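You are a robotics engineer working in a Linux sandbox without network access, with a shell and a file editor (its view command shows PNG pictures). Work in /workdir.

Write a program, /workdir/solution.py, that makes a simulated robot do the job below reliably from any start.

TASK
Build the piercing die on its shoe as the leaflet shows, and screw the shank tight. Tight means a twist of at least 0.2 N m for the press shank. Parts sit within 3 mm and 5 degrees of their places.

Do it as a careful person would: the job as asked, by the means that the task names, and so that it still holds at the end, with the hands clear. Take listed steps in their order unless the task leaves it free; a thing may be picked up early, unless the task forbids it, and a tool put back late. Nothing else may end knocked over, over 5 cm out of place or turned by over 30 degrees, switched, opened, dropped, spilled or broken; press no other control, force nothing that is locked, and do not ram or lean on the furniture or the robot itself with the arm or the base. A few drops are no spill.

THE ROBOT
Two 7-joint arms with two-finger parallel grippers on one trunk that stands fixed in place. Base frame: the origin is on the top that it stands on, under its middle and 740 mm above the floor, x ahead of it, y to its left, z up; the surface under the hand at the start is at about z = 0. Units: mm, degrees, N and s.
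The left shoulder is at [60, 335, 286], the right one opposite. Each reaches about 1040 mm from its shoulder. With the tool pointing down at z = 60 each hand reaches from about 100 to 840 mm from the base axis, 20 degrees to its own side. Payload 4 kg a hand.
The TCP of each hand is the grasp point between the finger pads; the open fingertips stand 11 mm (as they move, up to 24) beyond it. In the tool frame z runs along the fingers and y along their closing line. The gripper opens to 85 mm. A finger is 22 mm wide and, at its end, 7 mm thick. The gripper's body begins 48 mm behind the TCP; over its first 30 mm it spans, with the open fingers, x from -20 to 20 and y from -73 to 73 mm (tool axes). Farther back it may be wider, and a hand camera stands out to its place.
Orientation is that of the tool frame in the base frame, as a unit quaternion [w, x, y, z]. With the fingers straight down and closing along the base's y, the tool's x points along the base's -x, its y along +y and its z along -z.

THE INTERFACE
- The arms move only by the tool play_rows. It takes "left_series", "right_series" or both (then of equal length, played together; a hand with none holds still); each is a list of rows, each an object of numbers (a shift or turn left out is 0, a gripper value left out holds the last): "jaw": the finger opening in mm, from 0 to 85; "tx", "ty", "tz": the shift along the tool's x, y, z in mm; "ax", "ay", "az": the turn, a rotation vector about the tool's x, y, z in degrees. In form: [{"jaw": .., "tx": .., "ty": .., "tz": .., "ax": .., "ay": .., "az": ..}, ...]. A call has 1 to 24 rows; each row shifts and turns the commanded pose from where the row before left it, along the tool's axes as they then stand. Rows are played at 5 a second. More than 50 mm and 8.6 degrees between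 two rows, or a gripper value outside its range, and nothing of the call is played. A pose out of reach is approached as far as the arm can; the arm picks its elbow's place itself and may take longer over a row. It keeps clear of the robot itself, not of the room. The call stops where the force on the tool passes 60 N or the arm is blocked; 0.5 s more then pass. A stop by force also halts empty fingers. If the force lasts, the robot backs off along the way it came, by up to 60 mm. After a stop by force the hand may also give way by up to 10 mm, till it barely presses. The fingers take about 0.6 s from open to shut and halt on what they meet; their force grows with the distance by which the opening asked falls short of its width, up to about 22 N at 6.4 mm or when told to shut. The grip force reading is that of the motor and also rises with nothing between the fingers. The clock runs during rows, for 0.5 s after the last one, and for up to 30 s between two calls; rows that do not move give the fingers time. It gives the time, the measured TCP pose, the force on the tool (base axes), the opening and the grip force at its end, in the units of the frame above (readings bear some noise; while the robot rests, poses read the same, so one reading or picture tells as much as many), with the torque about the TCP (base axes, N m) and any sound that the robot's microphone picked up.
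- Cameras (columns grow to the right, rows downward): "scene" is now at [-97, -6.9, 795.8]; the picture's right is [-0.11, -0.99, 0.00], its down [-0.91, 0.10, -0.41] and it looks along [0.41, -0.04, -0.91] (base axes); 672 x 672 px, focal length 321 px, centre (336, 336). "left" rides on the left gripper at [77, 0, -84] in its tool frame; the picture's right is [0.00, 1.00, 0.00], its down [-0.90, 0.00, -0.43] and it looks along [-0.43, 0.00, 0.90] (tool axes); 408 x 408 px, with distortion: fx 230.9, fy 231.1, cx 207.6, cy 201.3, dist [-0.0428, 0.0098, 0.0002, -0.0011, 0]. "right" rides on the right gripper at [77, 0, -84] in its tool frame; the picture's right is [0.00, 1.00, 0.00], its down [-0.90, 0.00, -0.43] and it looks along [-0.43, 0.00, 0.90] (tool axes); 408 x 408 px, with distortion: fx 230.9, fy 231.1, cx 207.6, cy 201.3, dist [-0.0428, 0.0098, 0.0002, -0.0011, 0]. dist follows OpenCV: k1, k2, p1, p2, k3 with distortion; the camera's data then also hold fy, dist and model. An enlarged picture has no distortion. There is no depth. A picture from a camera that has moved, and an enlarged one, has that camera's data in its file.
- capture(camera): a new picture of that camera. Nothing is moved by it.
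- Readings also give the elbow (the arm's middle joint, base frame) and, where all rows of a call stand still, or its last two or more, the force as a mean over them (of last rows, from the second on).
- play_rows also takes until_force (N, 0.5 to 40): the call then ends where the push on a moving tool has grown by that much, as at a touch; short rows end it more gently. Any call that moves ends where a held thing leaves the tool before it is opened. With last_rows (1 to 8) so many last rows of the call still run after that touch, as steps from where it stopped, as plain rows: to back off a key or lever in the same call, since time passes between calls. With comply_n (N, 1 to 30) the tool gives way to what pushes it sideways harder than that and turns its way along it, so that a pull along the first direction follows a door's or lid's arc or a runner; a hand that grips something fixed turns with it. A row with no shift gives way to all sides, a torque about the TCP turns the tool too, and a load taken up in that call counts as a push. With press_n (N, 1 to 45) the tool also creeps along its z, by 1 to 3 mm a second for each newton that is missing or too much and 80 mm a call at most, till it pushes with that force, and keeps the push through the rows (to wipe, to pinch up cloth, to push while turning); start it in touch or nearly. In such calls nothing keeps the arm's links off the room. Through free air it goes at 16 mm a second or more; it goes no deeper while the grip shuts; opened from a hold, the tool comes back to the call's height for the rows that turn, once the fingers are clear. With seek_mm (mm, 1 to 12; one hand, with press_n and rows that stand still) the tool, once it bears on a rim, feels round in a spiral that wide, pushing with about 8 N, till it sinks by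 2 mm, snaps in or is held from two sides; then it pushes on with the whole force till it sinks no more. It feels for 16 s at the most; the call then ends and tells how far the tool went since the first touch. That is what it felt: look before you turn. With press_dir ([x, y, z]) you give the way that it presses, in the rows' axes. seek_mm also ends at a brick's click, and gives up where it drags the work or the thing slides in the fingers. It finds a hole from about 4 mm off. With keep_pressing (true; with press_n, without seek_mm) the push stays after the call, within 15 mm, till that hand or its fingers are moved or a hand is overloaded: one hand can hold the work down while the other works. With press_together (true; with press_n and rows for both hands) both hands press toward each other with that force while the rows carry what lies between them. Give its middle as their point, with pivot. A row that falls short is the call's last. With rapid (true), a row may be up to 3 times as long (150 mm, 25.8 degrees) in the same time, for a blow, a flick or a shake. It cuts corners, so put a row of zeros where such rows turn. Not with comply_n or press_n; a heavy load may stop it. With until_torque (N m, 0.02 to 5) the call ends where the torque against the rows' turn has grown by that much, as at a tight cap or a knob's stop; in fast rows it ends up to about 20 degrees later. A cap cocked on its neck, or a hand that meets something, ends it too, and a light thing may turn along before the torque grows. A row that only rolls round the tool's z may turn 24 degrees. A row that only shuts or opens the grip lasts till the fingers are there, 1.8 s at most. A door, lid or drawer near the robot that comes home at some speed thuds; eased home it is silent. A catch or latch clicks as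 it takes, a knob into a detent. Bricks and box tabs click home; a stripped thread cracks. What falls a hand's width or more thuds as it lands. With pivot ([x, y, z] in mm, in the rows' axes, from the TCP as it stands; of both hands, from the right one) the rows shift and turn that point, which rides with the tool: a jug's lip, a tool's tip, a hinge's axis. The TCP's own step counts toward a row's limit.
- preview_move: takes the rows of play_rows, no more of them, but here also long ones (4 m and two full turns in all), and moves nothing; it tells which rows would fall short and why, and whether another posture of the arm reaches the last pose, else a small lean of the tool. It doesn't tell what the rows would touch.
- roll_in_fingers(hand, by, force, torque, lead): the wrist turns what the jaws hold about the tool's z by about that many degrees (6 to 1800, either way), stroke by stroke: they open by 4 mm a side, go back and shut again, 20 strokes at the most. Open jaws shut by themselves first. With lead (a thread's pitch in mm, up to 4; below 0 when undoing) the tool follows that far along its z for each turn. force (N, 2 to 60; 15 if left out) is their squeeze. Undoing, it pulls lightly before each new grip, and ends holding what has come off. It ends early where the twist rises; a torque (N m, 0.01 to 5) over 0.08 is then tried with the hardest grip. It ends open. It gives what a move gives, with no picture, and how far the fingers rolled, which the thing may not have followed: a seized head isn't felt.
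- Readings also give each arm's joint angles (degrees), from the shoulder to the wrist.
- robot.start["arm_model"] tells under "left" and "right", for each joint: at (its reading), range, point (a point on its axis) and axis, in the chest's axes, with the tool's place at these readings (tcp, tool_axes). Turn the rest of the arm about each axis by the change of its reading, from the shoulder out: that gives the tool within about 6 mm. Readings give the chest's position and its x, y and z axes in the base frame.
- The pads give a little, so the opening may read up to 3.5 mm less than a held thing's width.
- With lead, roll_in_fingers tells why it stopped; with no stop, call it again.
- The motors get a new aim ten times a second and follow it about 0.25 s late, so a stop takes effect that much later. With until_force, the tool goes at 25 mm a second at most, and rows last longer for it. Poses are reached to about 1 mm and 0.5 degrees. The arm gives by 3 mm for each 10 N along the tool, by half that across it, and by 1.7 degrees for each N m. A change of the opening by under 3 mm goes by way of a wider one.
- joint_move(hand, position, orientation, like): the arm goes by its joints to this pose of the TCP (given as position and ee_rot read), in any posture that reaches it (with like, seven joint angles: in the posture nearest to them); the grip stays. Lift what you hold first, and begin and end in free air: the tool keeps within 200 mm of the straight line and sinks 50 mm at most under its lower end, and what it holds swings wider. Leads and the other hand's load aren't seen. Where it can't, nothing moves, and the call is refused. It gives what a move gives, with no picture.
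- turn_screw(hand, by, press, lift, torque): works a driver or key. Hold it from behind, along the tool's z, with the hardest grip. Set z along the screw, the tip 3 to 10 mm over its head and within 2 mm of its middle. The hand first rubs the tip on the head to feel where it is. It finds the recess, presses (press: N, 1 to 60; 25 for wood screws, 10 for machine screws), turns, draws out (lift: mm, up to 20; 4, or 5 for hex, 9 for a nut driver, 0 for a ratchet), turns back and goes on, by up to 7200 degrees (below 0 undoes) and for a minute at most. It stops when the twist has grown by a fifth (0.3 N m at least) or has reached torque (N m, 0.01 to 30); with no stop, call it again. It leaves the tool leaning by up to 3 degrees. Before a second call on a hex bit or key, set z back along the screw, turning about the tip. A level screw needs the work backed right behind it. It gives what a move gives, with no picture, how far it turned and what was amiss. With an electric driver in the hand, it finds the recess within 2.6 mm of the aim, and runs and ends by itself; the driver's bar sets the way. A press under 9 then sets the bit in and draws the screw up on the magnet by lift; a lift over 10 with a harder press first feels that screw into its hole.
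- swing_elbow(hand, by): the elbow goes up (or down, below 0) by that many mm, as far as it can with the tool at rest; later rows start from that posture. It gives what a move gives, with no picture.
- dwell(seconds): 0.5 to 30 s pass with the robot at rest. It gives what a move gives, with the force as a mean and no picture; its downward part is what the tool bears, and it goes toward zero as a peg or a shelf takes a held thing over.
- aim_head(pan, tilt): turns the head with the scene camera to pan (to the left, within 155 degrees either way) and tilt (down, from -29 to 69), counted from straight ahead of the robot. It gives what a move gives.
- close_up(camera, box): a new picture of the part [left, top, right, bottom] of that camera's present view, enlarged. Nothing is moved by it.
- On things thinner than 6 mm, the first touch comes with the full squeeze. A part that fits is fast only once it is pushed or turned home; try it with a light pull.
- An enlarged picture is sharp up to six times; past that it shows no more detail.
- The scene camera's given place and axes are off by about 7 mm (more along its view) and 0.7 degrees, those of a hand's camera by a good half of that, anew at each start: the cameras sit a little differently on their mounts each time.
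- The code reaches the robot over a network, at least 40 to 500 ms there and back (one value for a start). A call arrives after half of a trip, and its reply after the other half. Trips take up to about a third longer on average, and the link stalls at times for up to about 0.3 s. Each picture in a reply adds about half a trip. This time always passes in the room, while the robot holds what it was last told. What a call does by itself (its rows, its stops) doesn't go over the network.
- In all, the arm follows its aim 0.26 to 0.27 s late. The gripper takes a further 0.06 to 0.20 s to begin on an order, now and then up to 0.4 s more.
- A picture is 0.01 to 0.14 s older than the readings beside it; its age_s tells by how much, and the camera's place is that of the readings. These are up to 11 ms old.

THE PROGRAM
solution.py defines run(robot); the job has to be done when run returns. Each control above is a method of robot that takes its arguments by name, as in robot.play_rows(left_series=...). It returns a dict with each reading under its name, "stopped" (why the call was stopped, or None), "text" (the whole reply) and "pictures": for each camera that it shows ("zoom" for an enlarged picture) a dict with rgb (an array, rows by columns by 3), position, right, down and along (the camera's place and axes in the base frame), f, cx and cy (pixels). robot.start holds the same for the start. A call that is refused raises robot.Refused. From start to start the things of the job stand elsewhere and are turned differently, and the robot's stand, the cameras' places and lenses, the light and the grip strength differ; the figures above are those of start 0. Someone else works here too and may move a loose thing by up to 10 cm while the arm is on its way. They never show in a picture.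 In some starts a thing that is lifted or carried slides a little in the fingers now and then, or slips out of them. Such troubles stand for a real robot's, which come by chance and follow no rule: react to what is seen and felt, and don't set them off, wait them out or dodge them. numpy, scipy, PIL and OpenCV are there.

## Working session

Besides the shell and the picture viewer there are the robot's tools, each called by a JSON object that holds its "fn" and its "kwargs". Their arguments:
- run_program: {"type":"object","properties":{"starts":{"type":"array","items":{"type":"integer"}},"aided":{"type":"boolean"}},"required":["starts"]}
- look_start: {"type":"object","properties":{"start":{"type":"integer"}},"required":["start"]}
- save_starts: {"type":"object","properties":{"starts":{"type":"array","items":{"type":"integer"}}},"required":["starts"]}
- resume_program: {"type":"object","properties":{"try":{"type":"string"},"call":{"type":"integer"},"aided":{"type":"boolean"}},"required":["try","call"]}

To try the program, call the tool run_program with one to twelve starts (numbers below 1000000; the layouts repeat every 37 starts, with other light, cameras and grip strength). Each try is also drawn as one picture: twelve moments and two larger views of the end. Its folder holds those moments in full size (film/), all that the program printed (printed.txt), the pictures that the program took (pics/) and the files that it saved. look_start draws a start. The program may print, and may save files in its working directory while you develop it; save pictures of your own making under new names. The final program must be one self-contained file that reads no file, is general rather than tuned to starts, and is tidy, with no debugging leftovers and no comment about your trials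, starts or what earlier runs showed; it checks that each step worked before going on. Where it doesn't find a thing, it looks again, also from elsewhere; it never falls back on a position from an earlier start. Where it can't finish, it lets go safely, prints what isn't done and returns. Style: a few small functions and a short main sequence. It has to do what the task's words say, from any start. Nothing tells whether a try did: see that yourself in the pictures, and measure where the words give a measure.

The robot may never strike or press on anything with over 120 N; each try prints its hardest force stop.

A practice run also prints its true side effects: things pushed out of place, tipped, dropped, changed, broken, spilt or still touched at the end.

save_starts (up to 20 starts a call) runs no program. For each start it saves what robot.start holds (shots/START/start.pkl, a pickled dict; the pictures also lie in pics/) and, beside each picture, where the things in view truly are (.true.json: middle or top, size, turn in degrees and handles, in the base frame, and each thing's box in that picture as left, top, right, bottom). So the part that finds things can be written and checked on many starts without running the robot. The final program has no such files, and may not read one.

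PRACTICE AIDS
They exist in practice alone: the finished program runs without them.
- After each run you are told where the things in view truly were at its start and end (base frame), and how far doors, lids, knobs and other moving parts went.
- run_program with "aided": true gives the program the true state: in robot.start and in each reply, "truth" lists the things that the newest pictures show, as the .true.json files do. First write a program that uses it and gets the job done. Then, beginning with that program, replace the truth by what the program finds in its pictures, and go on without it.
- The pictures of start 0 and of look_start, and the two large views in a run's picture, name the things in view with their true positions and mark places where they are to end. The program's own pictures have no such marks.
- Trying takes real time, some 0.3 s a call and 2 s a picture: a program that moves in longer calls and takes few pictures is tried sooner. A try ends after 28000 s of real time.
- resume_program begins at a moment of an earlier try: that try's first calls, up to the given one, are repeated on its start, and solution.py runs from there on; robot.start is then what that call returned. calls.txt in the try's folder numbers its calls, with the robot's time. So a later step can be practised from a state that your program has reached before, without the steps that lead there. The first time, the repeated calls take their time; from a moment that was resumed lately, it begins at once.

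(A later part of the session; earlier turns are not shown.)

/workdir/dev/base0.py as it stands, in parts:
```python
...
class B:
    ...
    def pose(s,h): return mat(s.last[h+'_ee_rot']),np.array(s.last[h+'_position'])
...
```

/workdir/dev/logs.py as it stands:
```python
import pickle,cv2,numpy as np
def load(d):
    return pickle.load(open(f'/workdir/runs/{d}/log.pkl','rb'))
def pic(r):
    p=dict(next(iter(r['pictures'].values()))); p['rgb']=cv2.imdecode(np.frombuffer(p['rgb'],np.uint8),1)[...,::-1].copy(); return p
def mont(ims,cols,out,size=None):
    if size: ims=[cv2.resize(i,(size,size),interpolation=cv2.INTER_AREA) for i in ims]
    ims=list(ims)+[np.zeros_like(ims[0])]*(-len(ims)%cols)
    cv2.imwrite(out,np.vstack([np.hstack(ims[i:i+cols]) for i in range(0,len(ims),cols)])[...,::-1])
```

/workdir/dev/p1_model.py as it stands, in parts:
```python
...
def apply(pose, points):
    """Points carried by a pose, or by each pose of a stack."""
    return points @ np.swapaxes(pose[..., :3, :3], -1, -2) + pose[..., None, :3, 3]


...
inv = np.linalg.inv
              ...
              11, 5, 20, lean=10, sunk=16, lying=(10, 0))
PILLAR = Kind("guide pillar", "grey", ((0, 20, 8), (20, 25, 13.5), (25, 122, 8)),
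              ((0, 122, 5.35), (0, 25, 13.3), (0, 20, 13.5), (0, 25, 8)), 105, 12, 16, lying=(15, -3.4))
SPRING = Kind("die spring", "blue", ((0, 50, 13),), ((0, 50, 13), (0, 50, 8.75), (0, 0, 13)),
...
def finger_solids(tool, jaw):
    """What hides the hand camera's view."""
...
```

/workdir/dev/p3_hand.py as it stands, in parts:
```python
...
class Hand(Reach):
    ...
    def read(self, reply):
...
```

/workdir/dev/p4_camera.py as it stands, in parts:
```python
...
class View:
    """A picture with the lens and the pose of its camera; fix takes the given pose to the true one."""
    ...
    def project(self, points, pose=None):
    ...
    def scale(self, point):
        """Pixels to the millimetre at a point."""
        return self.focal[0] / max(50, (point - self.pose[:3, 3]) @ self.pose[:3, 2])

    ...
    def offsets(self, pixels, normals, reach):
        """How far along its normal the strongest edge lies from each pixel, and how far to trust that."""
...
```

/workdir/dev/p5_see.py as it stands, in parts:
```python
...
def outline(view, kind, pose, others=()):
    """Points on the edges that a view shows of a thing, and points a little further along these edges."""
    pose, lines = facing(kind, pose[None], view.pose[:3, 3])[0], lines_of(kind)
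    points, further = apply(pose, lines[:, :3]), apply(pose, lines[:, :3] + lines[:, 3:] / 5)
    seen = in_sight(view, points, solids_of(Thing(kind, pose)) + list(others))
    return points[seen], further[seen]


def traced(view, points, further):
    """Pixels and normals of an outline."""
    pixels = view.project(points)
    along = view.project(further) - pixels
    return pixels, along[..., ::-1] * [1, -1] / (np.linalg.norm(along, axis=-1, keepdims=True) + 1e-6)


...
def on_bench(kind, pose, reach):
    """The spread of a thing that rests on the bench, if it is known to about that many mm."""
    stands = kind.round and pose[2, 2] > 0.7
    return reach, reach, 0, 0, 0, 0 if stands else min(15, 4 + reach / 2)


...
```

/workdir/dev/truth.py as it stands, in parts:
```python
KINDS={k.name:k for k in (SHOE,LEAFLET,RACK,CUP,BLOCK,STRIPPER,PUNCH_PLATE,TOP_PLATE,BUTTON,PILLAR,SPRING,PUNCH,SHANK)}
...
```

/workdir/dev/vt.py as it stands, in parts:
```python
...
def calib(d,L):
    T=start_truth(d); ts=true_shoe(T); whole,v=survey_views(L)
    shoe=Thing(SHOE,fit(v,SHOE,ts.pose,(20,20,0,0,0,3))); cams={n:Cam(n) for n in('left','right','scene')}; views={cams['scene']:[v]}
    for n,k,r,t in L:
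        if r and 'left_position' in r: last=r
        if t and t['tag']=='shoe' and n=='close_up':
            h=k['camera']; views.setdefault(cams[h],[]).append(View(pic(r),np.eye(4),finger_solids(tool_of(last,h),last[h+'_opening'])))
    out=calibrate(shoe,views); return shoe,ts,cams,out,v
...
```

```bash
cd /workdir/dev; python3 - <<'E'
from logs import *
I=pickle.load(open('/tmp/ims.pkl','rb'))
sel=[I['die block','held'][i] for i in (0,1,3,6,8)]+[I['guide pillar','held'][i] for i in (0,1,9,12,15)]+[I['press shank','held'][i] for i in (0,1,3)]+[I['stripper bridge','low'][i] for i in (0,2)]+[I['guide pillar','low'][i] for i in (0,4,7)]+[I['round punch','held'][i] for i in (0,5)]
mont(sel,5,'/tmp/m.png',380)
E
```

```text
(no output)
```

View /tmp/m.png

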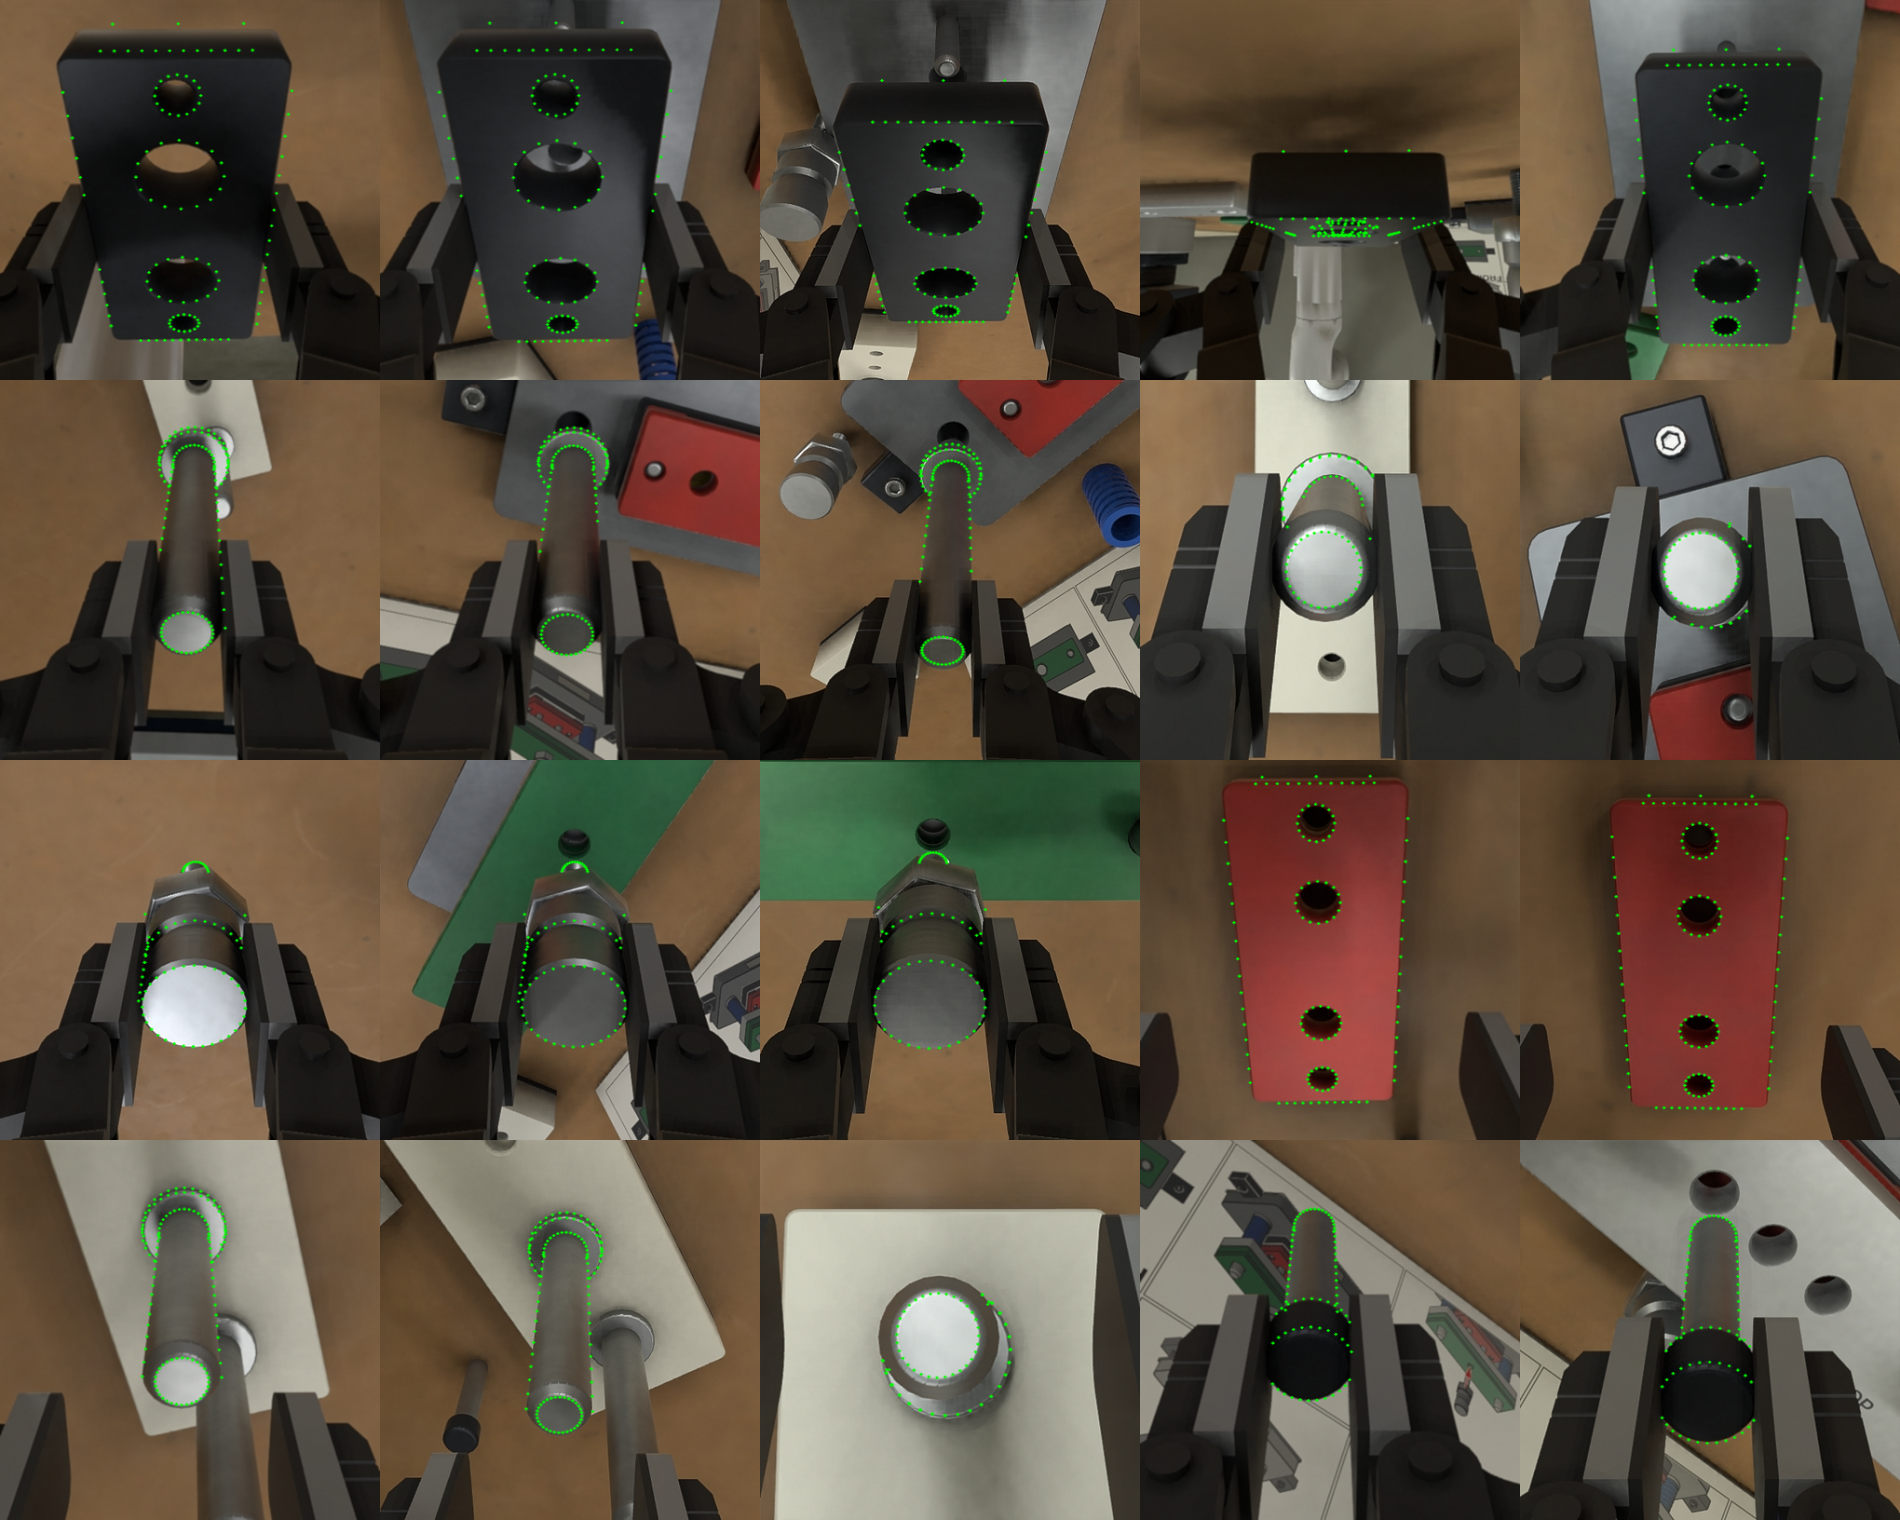

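```bash
cd /workdir/dev; cat > /tmp/t5.py <<'E'
exec(open('/workdir/dev/vt.py').read())
np.set_printoptions(precision=2)
acc={}
for d in sys.argv[1:]:
    L=load(d); shoe,ts,cams,(res,S),v=calib(d,L)
    for n,k,r,t in L:
        if t and n=='close_up' and t['tag'] in('low','hover'):
            kind=KINDS[t['part']]; view=View(pic(r),cams[t['hand']].fix,finger_solids(t['tool'],t['jaw'])); at=t['at']
            p=fit(view,kind,at,on_bench(kind,at,4)); sc=view.scale(p[:3,3])
            pts,fu=outline(view,kind,p); pix,nor=traced(view,pts,fu); off,tr=view.offsets(pix,nor,max(3,1.5*sc))
            loc=apply(inv(p),pts); eye=apply(inv(p),view.pose[None,:3,3])[0]
            for q,w,e,nn,g in zip(loc,pts,off,nor,tr):
                if g<.3: continue
                key=None
                for x,z,rad in kind.rings:
                    if abs(q[2]-z)<.01 and abs(np.hypot(q[0]-x,q[1])-rad)<.01: key='ring%g,%g,%g'%(abs(x),z,rad); o=(q-[x,0,z])/rad
                if key is None:
                    if kind.round: key='sil%.1f'%np.hypot(*q[:2]); o=q*[1,1,0]/np.hypot(*q[:2])
                    elif abs(q[1])>kind.sections[0][3]/2-2: key='long%.0f'%q[2]; o=np.array([0,np.sign(q[1]),0])
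                    else: key='end%.0f'%q[2]; o=np.array([np.sign(q[0]),0,0])
                s=(view.project(w+p[:3,:3]@o*.1)-view.project(w))@nn*10
                f=o@(eye-q)/np.linalg.norm(eye-q)
                acc.setdefault(kind.name,{}).setdefault(key,{}).setdefault('n' if f>.15 else 'f' if f<-.15 else 's',[]).append(e/s)
for k in acc: print(k,' | '.join(key+' '+' '.join('%s%+.2f'%(c,np.median(v)) for c,v in sorted(acc[k][key].items()) if len(v)>5) for key in sorted(acc[k])))
E
python3 - <<'E'
s=open('p1_model.py').read()
s=s.replace('''((0, 20, 8), (20, 25, 13.5), (25, 122, 8)),
              ((0, 122, 5.35), (0, 25, 13.3), (0, 20, 13.5), (0, 25, 8))''','''((0, 20, 8), (20, 25, 13.5), (25, 118, 8), (118, 122, 5.35)),
              ((0, 122, 5.35), (0, 118, 8), (0, 25, 13.3), (0, 25, 8))''')
open('p1_model.py','w').write(s)
E
python3 /tmp/t5.py 012_start0 012_start2 012_start6 012_start12
```

```text
<string>:9: RuntimeWarning: invalid value encountered in divide
Traceback (most recent call last):
  File "/tmp/t5.py", line 10, in <module>
    pts,fu=outline(view,kind,p); pix,nor=traced(view,pts,fu); off,tr=view.offsets(pix,nor,max(3,1.5*sc))
                                                                     ~~~~~~~~~~~~^^^^^^^^^^^^^^^^^^^^^^^
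  File "<string>", line 75, in offsets
  File "<string>", line 90, in sample
cv2.error: OpenCV(4.12.0) /io/opencv/modules/imgproc/src/imgwarp.cpp:1703: error: (-215:Assertion failed) !_map1.empty() in function 'remap'
```

```bash
cd /workdir; ls dev runs; wc -l dev/*.py; cat dev/build.sh; cat dev/p1_model.py
```

```text
dev:
aided.py
base0.py
build.sh
e1.py
e2.py
e3.py
e4.py
e5.py
e6.py
e7.py
last.sh
logs.py
logwrap.py
mock.py
mont.py
p1_model.py
p2_plan.py
p3_hand.py
p4_camera.py
p5_see.py
p6_job.py
truth.py
v0.py
vt.py

runs:
001_start0
003_start0
004_start0
005_start0
006_start0
007_start0
008_start0
009_start0
009_start1
009_start2
009_start3
010_start10
010_start11
010_start6
011_start0
011_start12
011_start2
011_start6
012_start0
012_start12
012_start2
012_start6
   70 dev/aided.py
   52 dev/base0.py
   20 dev/e1.py
   30 dev/e2.py
   18 dev/e3.py
   59 dev/e4.py
   60 dev/e5.py
   18 dev/e6.py
   43 dev/e7.py
    9 dev/logs.py
   29 dev/logwrap.py
   32 dev/mock.py
   13 dev/mont.py
  232 dev/p1_model.py
  255 dev/p2_plan.py
  128 dev/p3_hand.py
  130 dev/p4_camera.py
  196 dev/p5_see.py
  223 dev/p6_job.py
   13 dev/truth.py
   42 dev/v0.py
   30 dev/vt.py
 1702 total
#!/bin/bash
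cd /workdir/dev; cat "$@" > /workdir/solution.py
"""Build the piercing die on its shoe and screw the press shank tight.

The head camera maps the bench, and the hand cameras are calibrated on the shoe. Each part is
then measured from close by, gripped, measured again in the fingers and eased into its seat.
Poses are 4 x 4 matrices in the base frame; lengths are in mm and angles in degrees.
"""
from dataclasses import dataclass
from functools import cache, cached_property

import cv2
import numpy as np
from scipy import ndimage
from scipy.optimize import least_squares
from scipy.spatial.transform import Rotation


class Trouble(Exception):
    """A step did not work."""


# ---------------------------------------------------------------- poses

def shift(x=0.0, y=0.0, z=0.0):
    pose = np.eye(4)
    pose[:3, 3] = x, y, z
    return pose


def turn(x=0.0, y=0.0, z=0.0):
    pose = np.eye(4)
    pose[:3, :3] = Rotation.from_rotvec([x, y, z], degrees=True).as_matrix()
    return pose


def nudge(six):
    return shift(*six[:3]) @ turn(*six[3:6])


def apply(pose, points):
    """Points carried by a pose, or by each pose of a stack."""
    return points @ np.swapaxes(pose[..., :3, :3], -1, -2) + pose[..., None, :3, 3]


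def rotvec(pose):
    return Rotation.from_matrix(pose[:3, :3]).as_rotvec(degrees=True)


def apart(a, b):
    return np.linalg.norm(a[:3, 3] - b[:3, 3])


inv = np.linalg.inv
DOWN = turn(y=180)


# ---------------------------------------------------------------- the things of the job

@dataclass(eq=False)
class Kind:
    """A shape that stands on its origin, z up. Its sections are (bottom, top, radius) if it is
    round, else (bottom, top, length, width); rings are the circles (x, z, radius) that show."""
    name: str
    colour: str
    sections: tuple
    rings: tuple = ()
    grip: float = 0.0       # height of the middle of the grip
    pinch: float = 0.0      # how far the fingertips reach below that
    width: float = 0.0      # opening of the jaws on it
    lean: float = 50.0      # most that the tool may lean when it seats the part
    sunk: float = 0.0       # how much of its height is out of the fingers' reach once it is seated
    lying: tuple = ()       # if it can lie on its side: the height of its origin then, and its slope

    @property
    def round(self):
        return len(self.sections[0]) == 3

    @property
    def height(self):
        return self.sections[-1][1]


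def bores(z, *pairs):
    return tuple({(side * x, z, r) for x, r in pairs for side in (1, -1)})


SHOE = Kind("shoe", "grey", ((0, 25, 215.4, 109.2),), bores(25, (78, 8.6), (20, 7.4)))
LEAFLET = Kind("leaflet", "light", ((0, 1, 420, 297),))
RACK = Kind("pillar holder", "light", ((0, 33, 180, 70),))
CUP = Kind("shank holder", "light", ((0, 33, 60, 60),), bores(33, (0, 5.5)))
BLOCK = Kind("die block", "dark", ((0, 16, 104, 48),), bores(16, (20, 10.65), (42, 4.85)), 9.5, 6.5, 48)
STRIPPER = Kind("stripper bridge", "red", ((0, 14, 104, 48),), bores(14, (20, 6.25), (42, 4.85)), 9, 6, 48)
PUNCH_PLATE = Kind("punch plate", "light", ((0, 16, 196, 54),),
                   bores(16, (78, 8.85), (20, 5.78), (0, 5.78)), 9.5, 6.5, 54)
TOP_PLATE = Kind("top plate", "green", ((0, 16, 196, 54),), bores(16, (78, 8.85), (0, 6.15)), 9.5, 6.5, 54)
BUTTON = Kind("die button", "brass", ((0, 16, 10),), ((0, 16, 9), (0, 16, 5.33), (0, 1, 10)),
              11, 5, 20, lean=10, sunk=16, lying=(10, 0))
PILLAR = Kind("guide pillar", "grey", ((0, 20, 8), (20, 25, 13.5), (25, 118, 8), (118, 122, 5.35)),
              ((0, 122, 5.35), (0, 118, 8), (0, 25, 13.3), (0, 25, 8)), 105, 12, 16, lying=(15, -3.4))
SPRING = Kind("die spring", "blue", ((0, 50, 13),), ((0, 50, 13), (0, 50, 8.75), (0, 0, 13)),
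              37, 11, 27, lying=(13, 0))
PUNCH = Kind("round punch", "dark", ((0, 47, 4.9), (47, 57, 7.4)), ((0, 56.2, 7.4), (0, 47, 7.4), (0, 0.5, 4.8)),
             52, 11, 15, sunk=47, lying=(4.9, 3))
SHANK = Kind("press shank", "grey", ((0, 26, 4.7), (26, 38, 14.5), (38, 68, 12.4)),
             ((0, 68, 11.4), (0, 51.5, 12.4), (0, 1, 4.4)), 56, 11, 25, lying=(14.9, -2))

LEAFLET_LEAN = 63.2         # slope of the leaflet's face
WALL = 335                  # the bench ends at a wall this far behind the shoe's middle


@dataclass(eq=False)
class Thing:
    kind: Kind
    pose: np.ndarray
    seated: bool = False


def solid(pose, bottom, top, *size):
    """An upright box or cylinder: its frame, its half sizes and its radius."""
    half = (0, 0, size[0]) if len(size) == 1 else (size[0] / 2, size[1] / 2, 0)
    return pose @ shift(z=(bottom + top) / 2), np.array([*half[:2], (top - bottom) / 2]), half[2]


def solids_of(thing):
    pose = thing.pose
    solids = [solid(pose, *section) for section in thing.kind.sections]
    if thing.kind is SHOE:
        solids += [solid(pose @ shift(x), 25, 54, 4) for x in (42, -42)]
        solids.append(solid(pose, 0, 24, 280, 30))
    if thing.kind is LEAFLET:
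        solids.append(solid(pose @ shift(y=-45), -90, 0, 420, 200))
    return solids


def distance(points, solids):
    """Signed distance from each point to the nearest of the solids."""
    nearest = np.full(points.shape[:-1], 1e4)
    for frame, half, radius in solids:
        over = np.abs((points - frame[:3, 3]) @ frame[:3, :3]) - half
        x, y, z = over[..., 0], over[..., 1], over[..., 2]
        side = np.hypot(x.clip(0), y.clip(0)) + np.maximum(x, y).clip(max=0) - radius
        nearest = np.minimum(nearest, np.hypot(side.clip(0), z.clip(0)) + np.maximum(side, z).clip(max=0))
    return nearest


def clearance(poses, balls, solids):
    """Least gap to the solids of balls (x, y, z, radius) that ride on each of the poses."""
    return (distance(apply(poses, balls[:, :3]), solids) - balls[:, 3]).min(-1)


def balls_of(kind, pose):
    """Balls that stand for a part at a pose."""
    balls = []
    for bottom, top, *size in kind.sections:
        if kind.round:
            balls += [(0, 0, z, size[0]) for z in np.linspace(bottom + 4, top - 4, int((top - bottom) / 15) + 2)]
        else:
            balls += [(x, y, top / 2, 9) for x in np.linspace(-1, 1, 11) * (size[0] / 2 - 7)
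                      for y in np.linspace(-1, 1, 3) * (size[1] / 2 - 7)]
    balls = np.array(balls, float)
    return np.c_[apply(pose, balls[:, :3]), balls[:, 3]]


# ---------------------------------------------------------------- the robot's own shape and joints

UPPER_ARM, FOREARM, WRIST, LINK = 420.8, 314.3, 309.5, 50
LIMITS = np.array([165, 115, 165, 139, 165, 110, 160])
SWIVELS = (0, 20, -20, 45, -45)
TRUNK = [solid(shift(), 0, 45, 52), solid(shift(5), 0, 115, 140, 54), solid(shift(-10), 0, 900, 24),
         solid(shift(-70), 730, 900, 160, 130)]
BENCH = [solid(shift(), -200, 0, 5000, 5000)]


def fingertip(jaw):
    """How far the fingertips stand beyond the TCP."""
    return float(np.interp(jaw, [0, 25, 40, 54, 70, 85], [24, 23.9, 22.7, 20.4, 16.3, 10.8]))


def gripper_balls(jaw):
    tip, gap = fingertip(jaw), jaw / 2
    half = [(x, y, tip - back, 0) for x in (-11, 0, 11) for back in (0, 12, 24)
            for y in (gap, gap + 8 + back / 6)]
    half += [(x, gap + 11, tip - 42, 12) for x in (-4, 4)]
    half += [(0, gap / 2 + 30, tip / 2 - 50, 17), (0, gap / 4 + 43, -65, 18), (0, 22, -68, 21), (55, 28, -160, 28)]
    middle = [(0, 0, -100, 42), (77, 0, -98, 24), (50, 0, -125, 24)]
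    middle += [(0, 0, z, 47) for z in (-145, -200, -255, -310)]
    return np.array(half + [(x, -y, z, r) for x, y, z, r in half] + middle, float)


def finger_solids(tool, jaw):
    """What hides the hand camera's view."""
    tip, gap = fingertip(jaw), jaw / 2
    solids = [solid(tool, -140, -50, 50, 150)]
    for side in (1, -1):
        solids.append(solid(tool @ shift(y=side * (gap + 5)), tip - 40, tip + 1, 24, 12))
        solids.append(solid(tool @ shift(y=side * (gap + 24)), -60, tip - 33, 40, 50))
    return solids


def spin(order, angles):
    return Rotation.from_euler(order, angles, degrees=True).as_matrix()


def forward(shoulder, joints):
    """Tool poses, and points along the arm, for rows of joint angles."""
    upper = spin("ZY", joints[:, :2])
    fore = upper @ spin("ZY", joints[:, 2:4])
    tools = np.tile(np.eye(4), (len(joints), 1, 1))
    tools[:, :3, :3] = fore @ spin("ZYZ", joints[:, 4:]) * [-1, -1, 1]
    elbow = shoulder + UPPER_ARM * upper[:, :, 2]
    wrist = elbow + FOREARM * fore[:, :, 2]
    tools[:, :3, 3] = wrist + WRIST * tools[:, :3, 2]
    links = [shoulder + t * (elbow - shoulder) for t in np.linspace(0.3, 1, 6)]
    links += [elbow + t * (wrist - elbow) for t in np.linspace(0.2, 1, 5)]
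    return tools, np.stack(links, 1)


def inverse(shoulder, tools, swivel):
    """Joint angles for tool poses with the third joint at swivel, and whether they are usable."""
    reach = tools[:, :3, 3] - WRIST * tools[:, :3, 2] - shoulder
    span, level = np.linalg.norm(reach, axis=1), np.hypot(reach[:, 0], reach[:, 1])
    bend = np.arccos(((span ** 2 - UPPER_ARM ** 2 - FOREARM ** 2) / (2 * UPPER_ARM * FOREARM)).clip(-1, 1))
    out = FOREARM * np.sin(bend)
    aside = np.arcsin((out * np.sin(np.radians(swivel)) / level).clip(-1, 1))
    pitch = (np.arctan2(level * np.cos(aside), reach[:, 2])
             - np.arctan2(out * np.cos(np.radians(swivel)), UPPER_ARM + FOREARM * np.cos(bend)))
    arm = np.degrees(np.c_[np.arctan2(reach[:, 1], reach[:, 0]) - aside, pitch, 0 * bend + np.radians(swivel), bend])
    rest = np.swapaxes(spin("ZY", arm[:, :2]) @ spin("ZY", arm[:, 2:]), 1, 2) @ tools[:, :3, :3] * [-1, -1, 1]
    flip = np.where(rest[:, 0, 2] < 0, -1, 1)
    joints = np.c_[arm, np.degrees(np.c_[np.arctan2(flip * rest[:, 1, 2], flip * rest[:, 0, 2]),
                                         flip * np.arccos(rest[:, 2, 2].clip(-1, 1)),
                                         np.arctan2(flip * rest[:, 2, 1], -flip * rest[:, 2, 0])])]
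    return joints, (np.abs(joints) < LIMITS).all(1) & (joints[:, 3] > 20) & (np.abs(aside) < 1.1)
```

```bash
cd /workdir; cat dev/p2_plan.py
```

```text
# ---------------------------------------------------------------- planning

CARRY = 160                 # height of a part's foot while it is carried
PARKED = np.array([0, -30, 0, 85, 0, 100, 0], float)


def heading(pose):
    """Where a thing points on the bench: its length, or its top if it lies on its side."""
    axis = pose[:3, 0] if abs(pose[2, 2]) > 0.7 else pose[:3, 2]
    return np.degrees(np.arctan2(axis[1], axis[0]))


def spins(kind, pose):
    """The turns about the vertical that make no difference to a part."""
    return range(0, 360, 15 if kind.round and pose[2, 2] > 0.7 else 180)


def grasps(thing, lean):
    """Tool poses that hold a part, leaning by so much about the jaws' closing line."""
    kind, tip, tools = thing.kind, fingertip(thing.kind.width), []
    middle = (thing.pose @ shift(z=kind.grip))[:3, 3]
    for angle in spins(kind, thing.pose):
        tool = turn(z=heading(thing.pose) + angle) @ DOWN @ turn(y=lean)
        tool[:3, 3] = middle - [0, 0, kind.pinch] - tool[:3, :3] @ [-np.clip(lean / 5, -8, 8), 0, tip]
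        tool[2, 3] += max(0, 2.2 - lowest_finger(tool, kind.width))
        tools.append(tool)
    return np.array(tools)


def lowest_finger(tool, jaw):
    return apply(tool, np.array([[x, 0, fingertip(jaw)] for x in (-11, 11)]))[:, 2].min()


def releases(kind, seat, grip):
    """Tool poses at which a part, held with this grip, is let go at its seat."""
    tools = np.array([seat @ turn(z=angle) @ inv(grip) for angle in spins(kind, seat)])
    short = seat[2, 3] + kind.sunk * (seat[2, 3] > 0) + 1.8 - lowest_finger(tools[0], kind.width)
    return shift(z=max(0, short)) @ tools


@dataclass
class Option:
    """A tool pose, with the pose and the posture in which the arm hovers over it."""
    cost: float = np.inf
    tool: np.ndarray = None
    hover: np.ndarray = None
    joints: np.ndarray = None
    jaw: float = 0.0


class Reach:
    """What one arm can get to without touching anything."""

    def __init__(self, side, scene):
        self.side, self.scene = side, scene
        self.shoulder = np.array([60, side * 332, 286], float)
        self.joints = PARKED * 1
        self.other_arm = [solid(shift(60, -side * 332), 0, 650, 55), solid(shift(55, -side * 332), 480, 900, 560, 160)]

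    def room(self):
        return self.scene.room() + TRUNK + self.other_arm

    def costs(self, tools, rise):
        """For each pose the cost of going straight up from it by rise, and the posture up there."""
        best, joints = np.full(len(tools), np.inf), np.zeros((len(tools), 7))
        for swivel in SWIVELS:
            low, fine = inverse(self.shoulder, tools, swivel)
            high, fine_too = inverse(self.shoulder, shift(z=rise) @ tools, swivel)
            use = np.flatnonzero(fine & fine_too & (np.abs(high - low).max(1) < 60))
            if not len(use):
                continue
            both = np.stack([low[use], high[use]])
            gap = distance(forward(self.shoulder, both.reshape(-1, 7))[1], self.room() + BENCH)
            gap = gap.min(1).reshape(2, -1).min(0) - LINK
            cramped = (15 - (LIMITS - np.abs(both))).clip(0).sum(2) + (35 - both[..., 3]).clip(0)
            cramped += 2 * (15 - np.abs(both[..., 5])).clip(0)
            cost = (abs(swivel) / 20 + cramped.max(0) / 12 + (60 - gap).clip(0) / 15
                    + np.abs(high[use] - self.joints).max(1) / 200)
            better = (gap > 15) & (cost < best[use])
            best[use[better]], joints[use[better]] = cost[better], high[use[better]]
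        return best, joints

    def option(self, tools, jaws, rise, part=None):
        """The best of these tool poses, for jaws that open and shut there, round the part if any."""
        cost, joints = self.costs(tools, rise)
        use = np.flatnonzero(np.isfinite(cost))
        if not len(use):
            return Option()
        balls = np.vstack([gripper_balls(jaw) for jaw in jaws])
        others = self.scene.solids(but=part) + self.room()
        own = clearance(tools[use], gripper_balls(max(jaws)), solids_of(part) if part else [])
        gap = np.min([clearance(shift(z=z) @ tools[use], balls, others) for z in (10, rise / 2, rise)], 0)
        free = (clearance(tools[use], balls, others + BENCH) > 1.2) & (gap > 4) & (own > 2)
        cost = np.where(free, cost[use] + (18 - gap).clip(0) / 3, np.inf)
        best = np.argmin(cost)
        tool = tools[use[best]]
        return Option(cost[best], tool, shift(z=rise) @ tool, joints[use[best]], max(jaws))

    def pick(self, part, lean, offset=0, height=CARRY, spare=18):
        tools = shift(*offset * part.pose[:3, 0]) @ grasps(part, lean)
        if part.pose[2, 2] < 0.7:
            tools = tools[tools[:, :3, 2] @ part.pose[:3, 2] < -0.6]
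        if not len(tools):
            return Option()
        return self.option(tools, (part.kind.width, part.kind.width + spare), height - part.pose[2, 3], part)

    def place(self, part, grip, seat):
        away, part.pose = part.pose, shift(z=-1000)
        width = part.kind.width
        option = self.option(releases(part.kind, seat, grip), (width, width + 10), CARRY - seat[2, 3])
        part.pose = away
        return option


class Scene:
    """What is known to stand on the bench."""

    def __init__(self):
        self.things = []

    def all(self, kind):
        return [thing for thing in self.things if thing.kind is kind]

    def solids(self, but=None):
        return [each for thing in self.things if thing is not but for each in solids_of(thing)]

    def room(self):
        """The leaflet and the wall behind it."""
        leaflet, shoe = self.all(LEAFLET)[0], self.all(SHOE)[0]
        side = np.sign((inv(shoe.pose) @ leaflet.pose)[1, 3])
        return solids_of(leaflet) + [solid(shoe.pose @ shift(y=side * (WALL + 500)), 0, 2000, 5000, 1000)]


@dataclass
class Plan:
    """An arm takes a part at a pick, and carries it to a goal or drags it along a way."""
    cost: float = np.inf
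    arm: Reach = None
    pick: Option = None
    goal: np.ndarray = None
    way: np.ndarray = None


def ways_to_grip(kind):
    """Cost, lean, offset from the middle, height of the lift and spare opening; plainest first."""
    offsets = (0,) if kind.round else (0, 22, -22) if kind.sections[0][2] < 150 else (0, 22, -22, 44, -44)
    return sorted((abs(lean) / 7 + abs(offset) / 9 + extra, lean, offset, height, spare)
                  for lean in range(-50, 51, 10) for offset in offsets
                  for extra, height, spare in ((0, CARRY, 18), (6, 90, 11)))


def plan(arms, part, goal, limit=np.inf):
    """The arm and the pick that take a part to a goal, or merely lift it, at the least cost."""
    best = Plan(limit)
    for base, *way in ways_to_grip(part.kind):
        for rank, arm in enumerate(arms):
            cost = base + 1.5 * rank
            if cost >= best.cost:
                continue
            pick = arm.pick(part, *way)
            cost += pick.cost
            if cost < best.cost and goal is not None:
                grip = inv(pick.tool) @ part.pose
                fits = goal[2, 3] == 0 or -grip[2, 2] > np.cos(np.radians(part.kind.lean + 1))
                cost += arm.place(part, grip, goal).cost if fits else np.inf
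            if cost < best.cost:
                best = Plan(cost, arm, pick, goal)
    return best if best.arm else Plan()


def plan_from(pose, arms, part, seat, limit):
    """The plan that there would be if the part stood at that pose."""
    here, part.pose = part.pose, pose
    best = plan(arms, part, seat, limit)
    part.pose = here
    return best


def free_spots(scene, part):
    """Poses on the bench with room round them; they lie between the robot and things seen on it."""
    spots = [shift(*share * thing.pose[:2, 3]) @ turn(z=angle) for thing in scene.things if thing.kind is not LEAFLET
             for share in (0.55, 0.7, 0.85, 1) for angle in ((0,) if part.kind.round else (0, 60, 120))]
    room = clearance(np.array(spots), balls_of(part.kind, np.eye(4)), scene.solids(but=part) + scene.room() + TRUNK)
    worth = room.clip(max=70) - np.array([apart(spot, shift(450)) for spot in spots]) / 8
    return [spots[i] for i in np.argsort(-worth)[:40] if room[i] > 25]


def plan_halfway(arms, part, seat):
    """How a part can be set down at a spot from where it can be taken to its seat."""
    if plan(arms, part, None).arm:
        for spot in free_spots(arms[0].scene, part):
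            best = plan(arms, part, spot) if plan_from(spot, arms, part, seat, 8).arm else Plan()
            if best.arm:
                return best
    return Plan()


def trail(part, hitch, way):
    """The poses through which a flat part goes when it is drawn along at a point of its length."""
    tail, poses = -(part.kind.sections[0][2] / 3.65) ** 2 / hitch, [part.pose]
    for _ in range(16):
        front, back = apply(poses[-1], np.array([[hitch, 0, 0], [tail, 0, 0]]))
        x, y, _ = (front + way / 16 - back) * np.sign(hitch)
        poses.append(shift(*front + way / 16) @ turn(z=np.degrees(np.arctan2(y, x))) @ shift(-hitch))
    return np.array(poses)


def plan_drag(arms, part, seat):
    """How closed fingertips can draw a flat part to where it can be gripped."""
    scene, drags = arms[0].scene, []
    others, balls = scene.solids(but=part) + scene.room() + TRUNK, balls_of(part.kind, np.eye(4))
    middle = shift(*scene.all(SHOE)[0].pose[:2, 3] * 0.7)
    for hitch in np.array([1, -1]) * (part.kind.sections[0][2] / 2 - 20):
        for way in (length * turn(z=angle)[:3, 0] for length in (45, 90, 140) for angle in range(0, 360, 30)):
            poses = trail(part, hitch, way)
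            gaps = clearance(poses, balls, others)
            if gaps.min() > min(14, gaps[0] - 1) and apart(poses[-1], middle) < apart(part.pose, middle) + 10:
                drags.append((apart(poses[-1], middle) - 3 * min(gaps[-1], 40), hitch, way, poses[-1]))
    drags.sort(key=lambda drag: drag[0])
    for limit in (13, 22):
        for _, hitch, way, end in drags:
            touch = plan_touch(arms, part, (part.pose @ shift(hitch, 0, part.kind.height))[:3, 3], way)
            if touch.arm and plan_from(end, arms, part, seat, limit).arm:
                touch.goal = end
                return touch
    return Plan()


def plan_touch(arms, part, spot, way):
    """How closed fingertips can be set on a spot of a part and moved along a way from there."""
    for lean in (0, 20, 35, 45, 52, 58):
        for arm in arms:
            x, y, _ = spot - arm.shoulder
            tools = np.array([turn(z=np.degrees(np.arctan2(y, x)) + angle + 90 + side * 90) @ DOWN @ turn(y=side * lean)
                              @ shift(side * 11 * np.sign(lean), 0, -24) for side in (1, -1) for angle in (0, 25, -25)])
            tools = shift(*spot + [0, 0, 3]) @ tools
            others = arm.scene.solids(but=part) + arm.room()
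            clear = np.min([clearance(shift(*share * way) @ tools, gripper_balls(0), others)
                            for share in np.linspace(0, 1, 6)], 0) > 8
            clear &= np.isfinite(arm.costs(shift(*way) @ tools, 80)[0])
            option = arm.option(tools[clear], (0,), 90) if clear.any() else Option()
            if option.cost < np.inf:
                return Plan(option.cost, arm, option, way=way)
    return Plan()


def decide(arms, part, seat):
    """The plan that takes a part to its seat, or else nearer to that."""
    for planner in (plan, plan_halfway) + (() if part.kind.round else (plan_drag,)):
        best = planner(arms, part, seat)
        if best.arm:
            return best
    raise Trouble(f"no hand can get at the {part.kind.name}")
```

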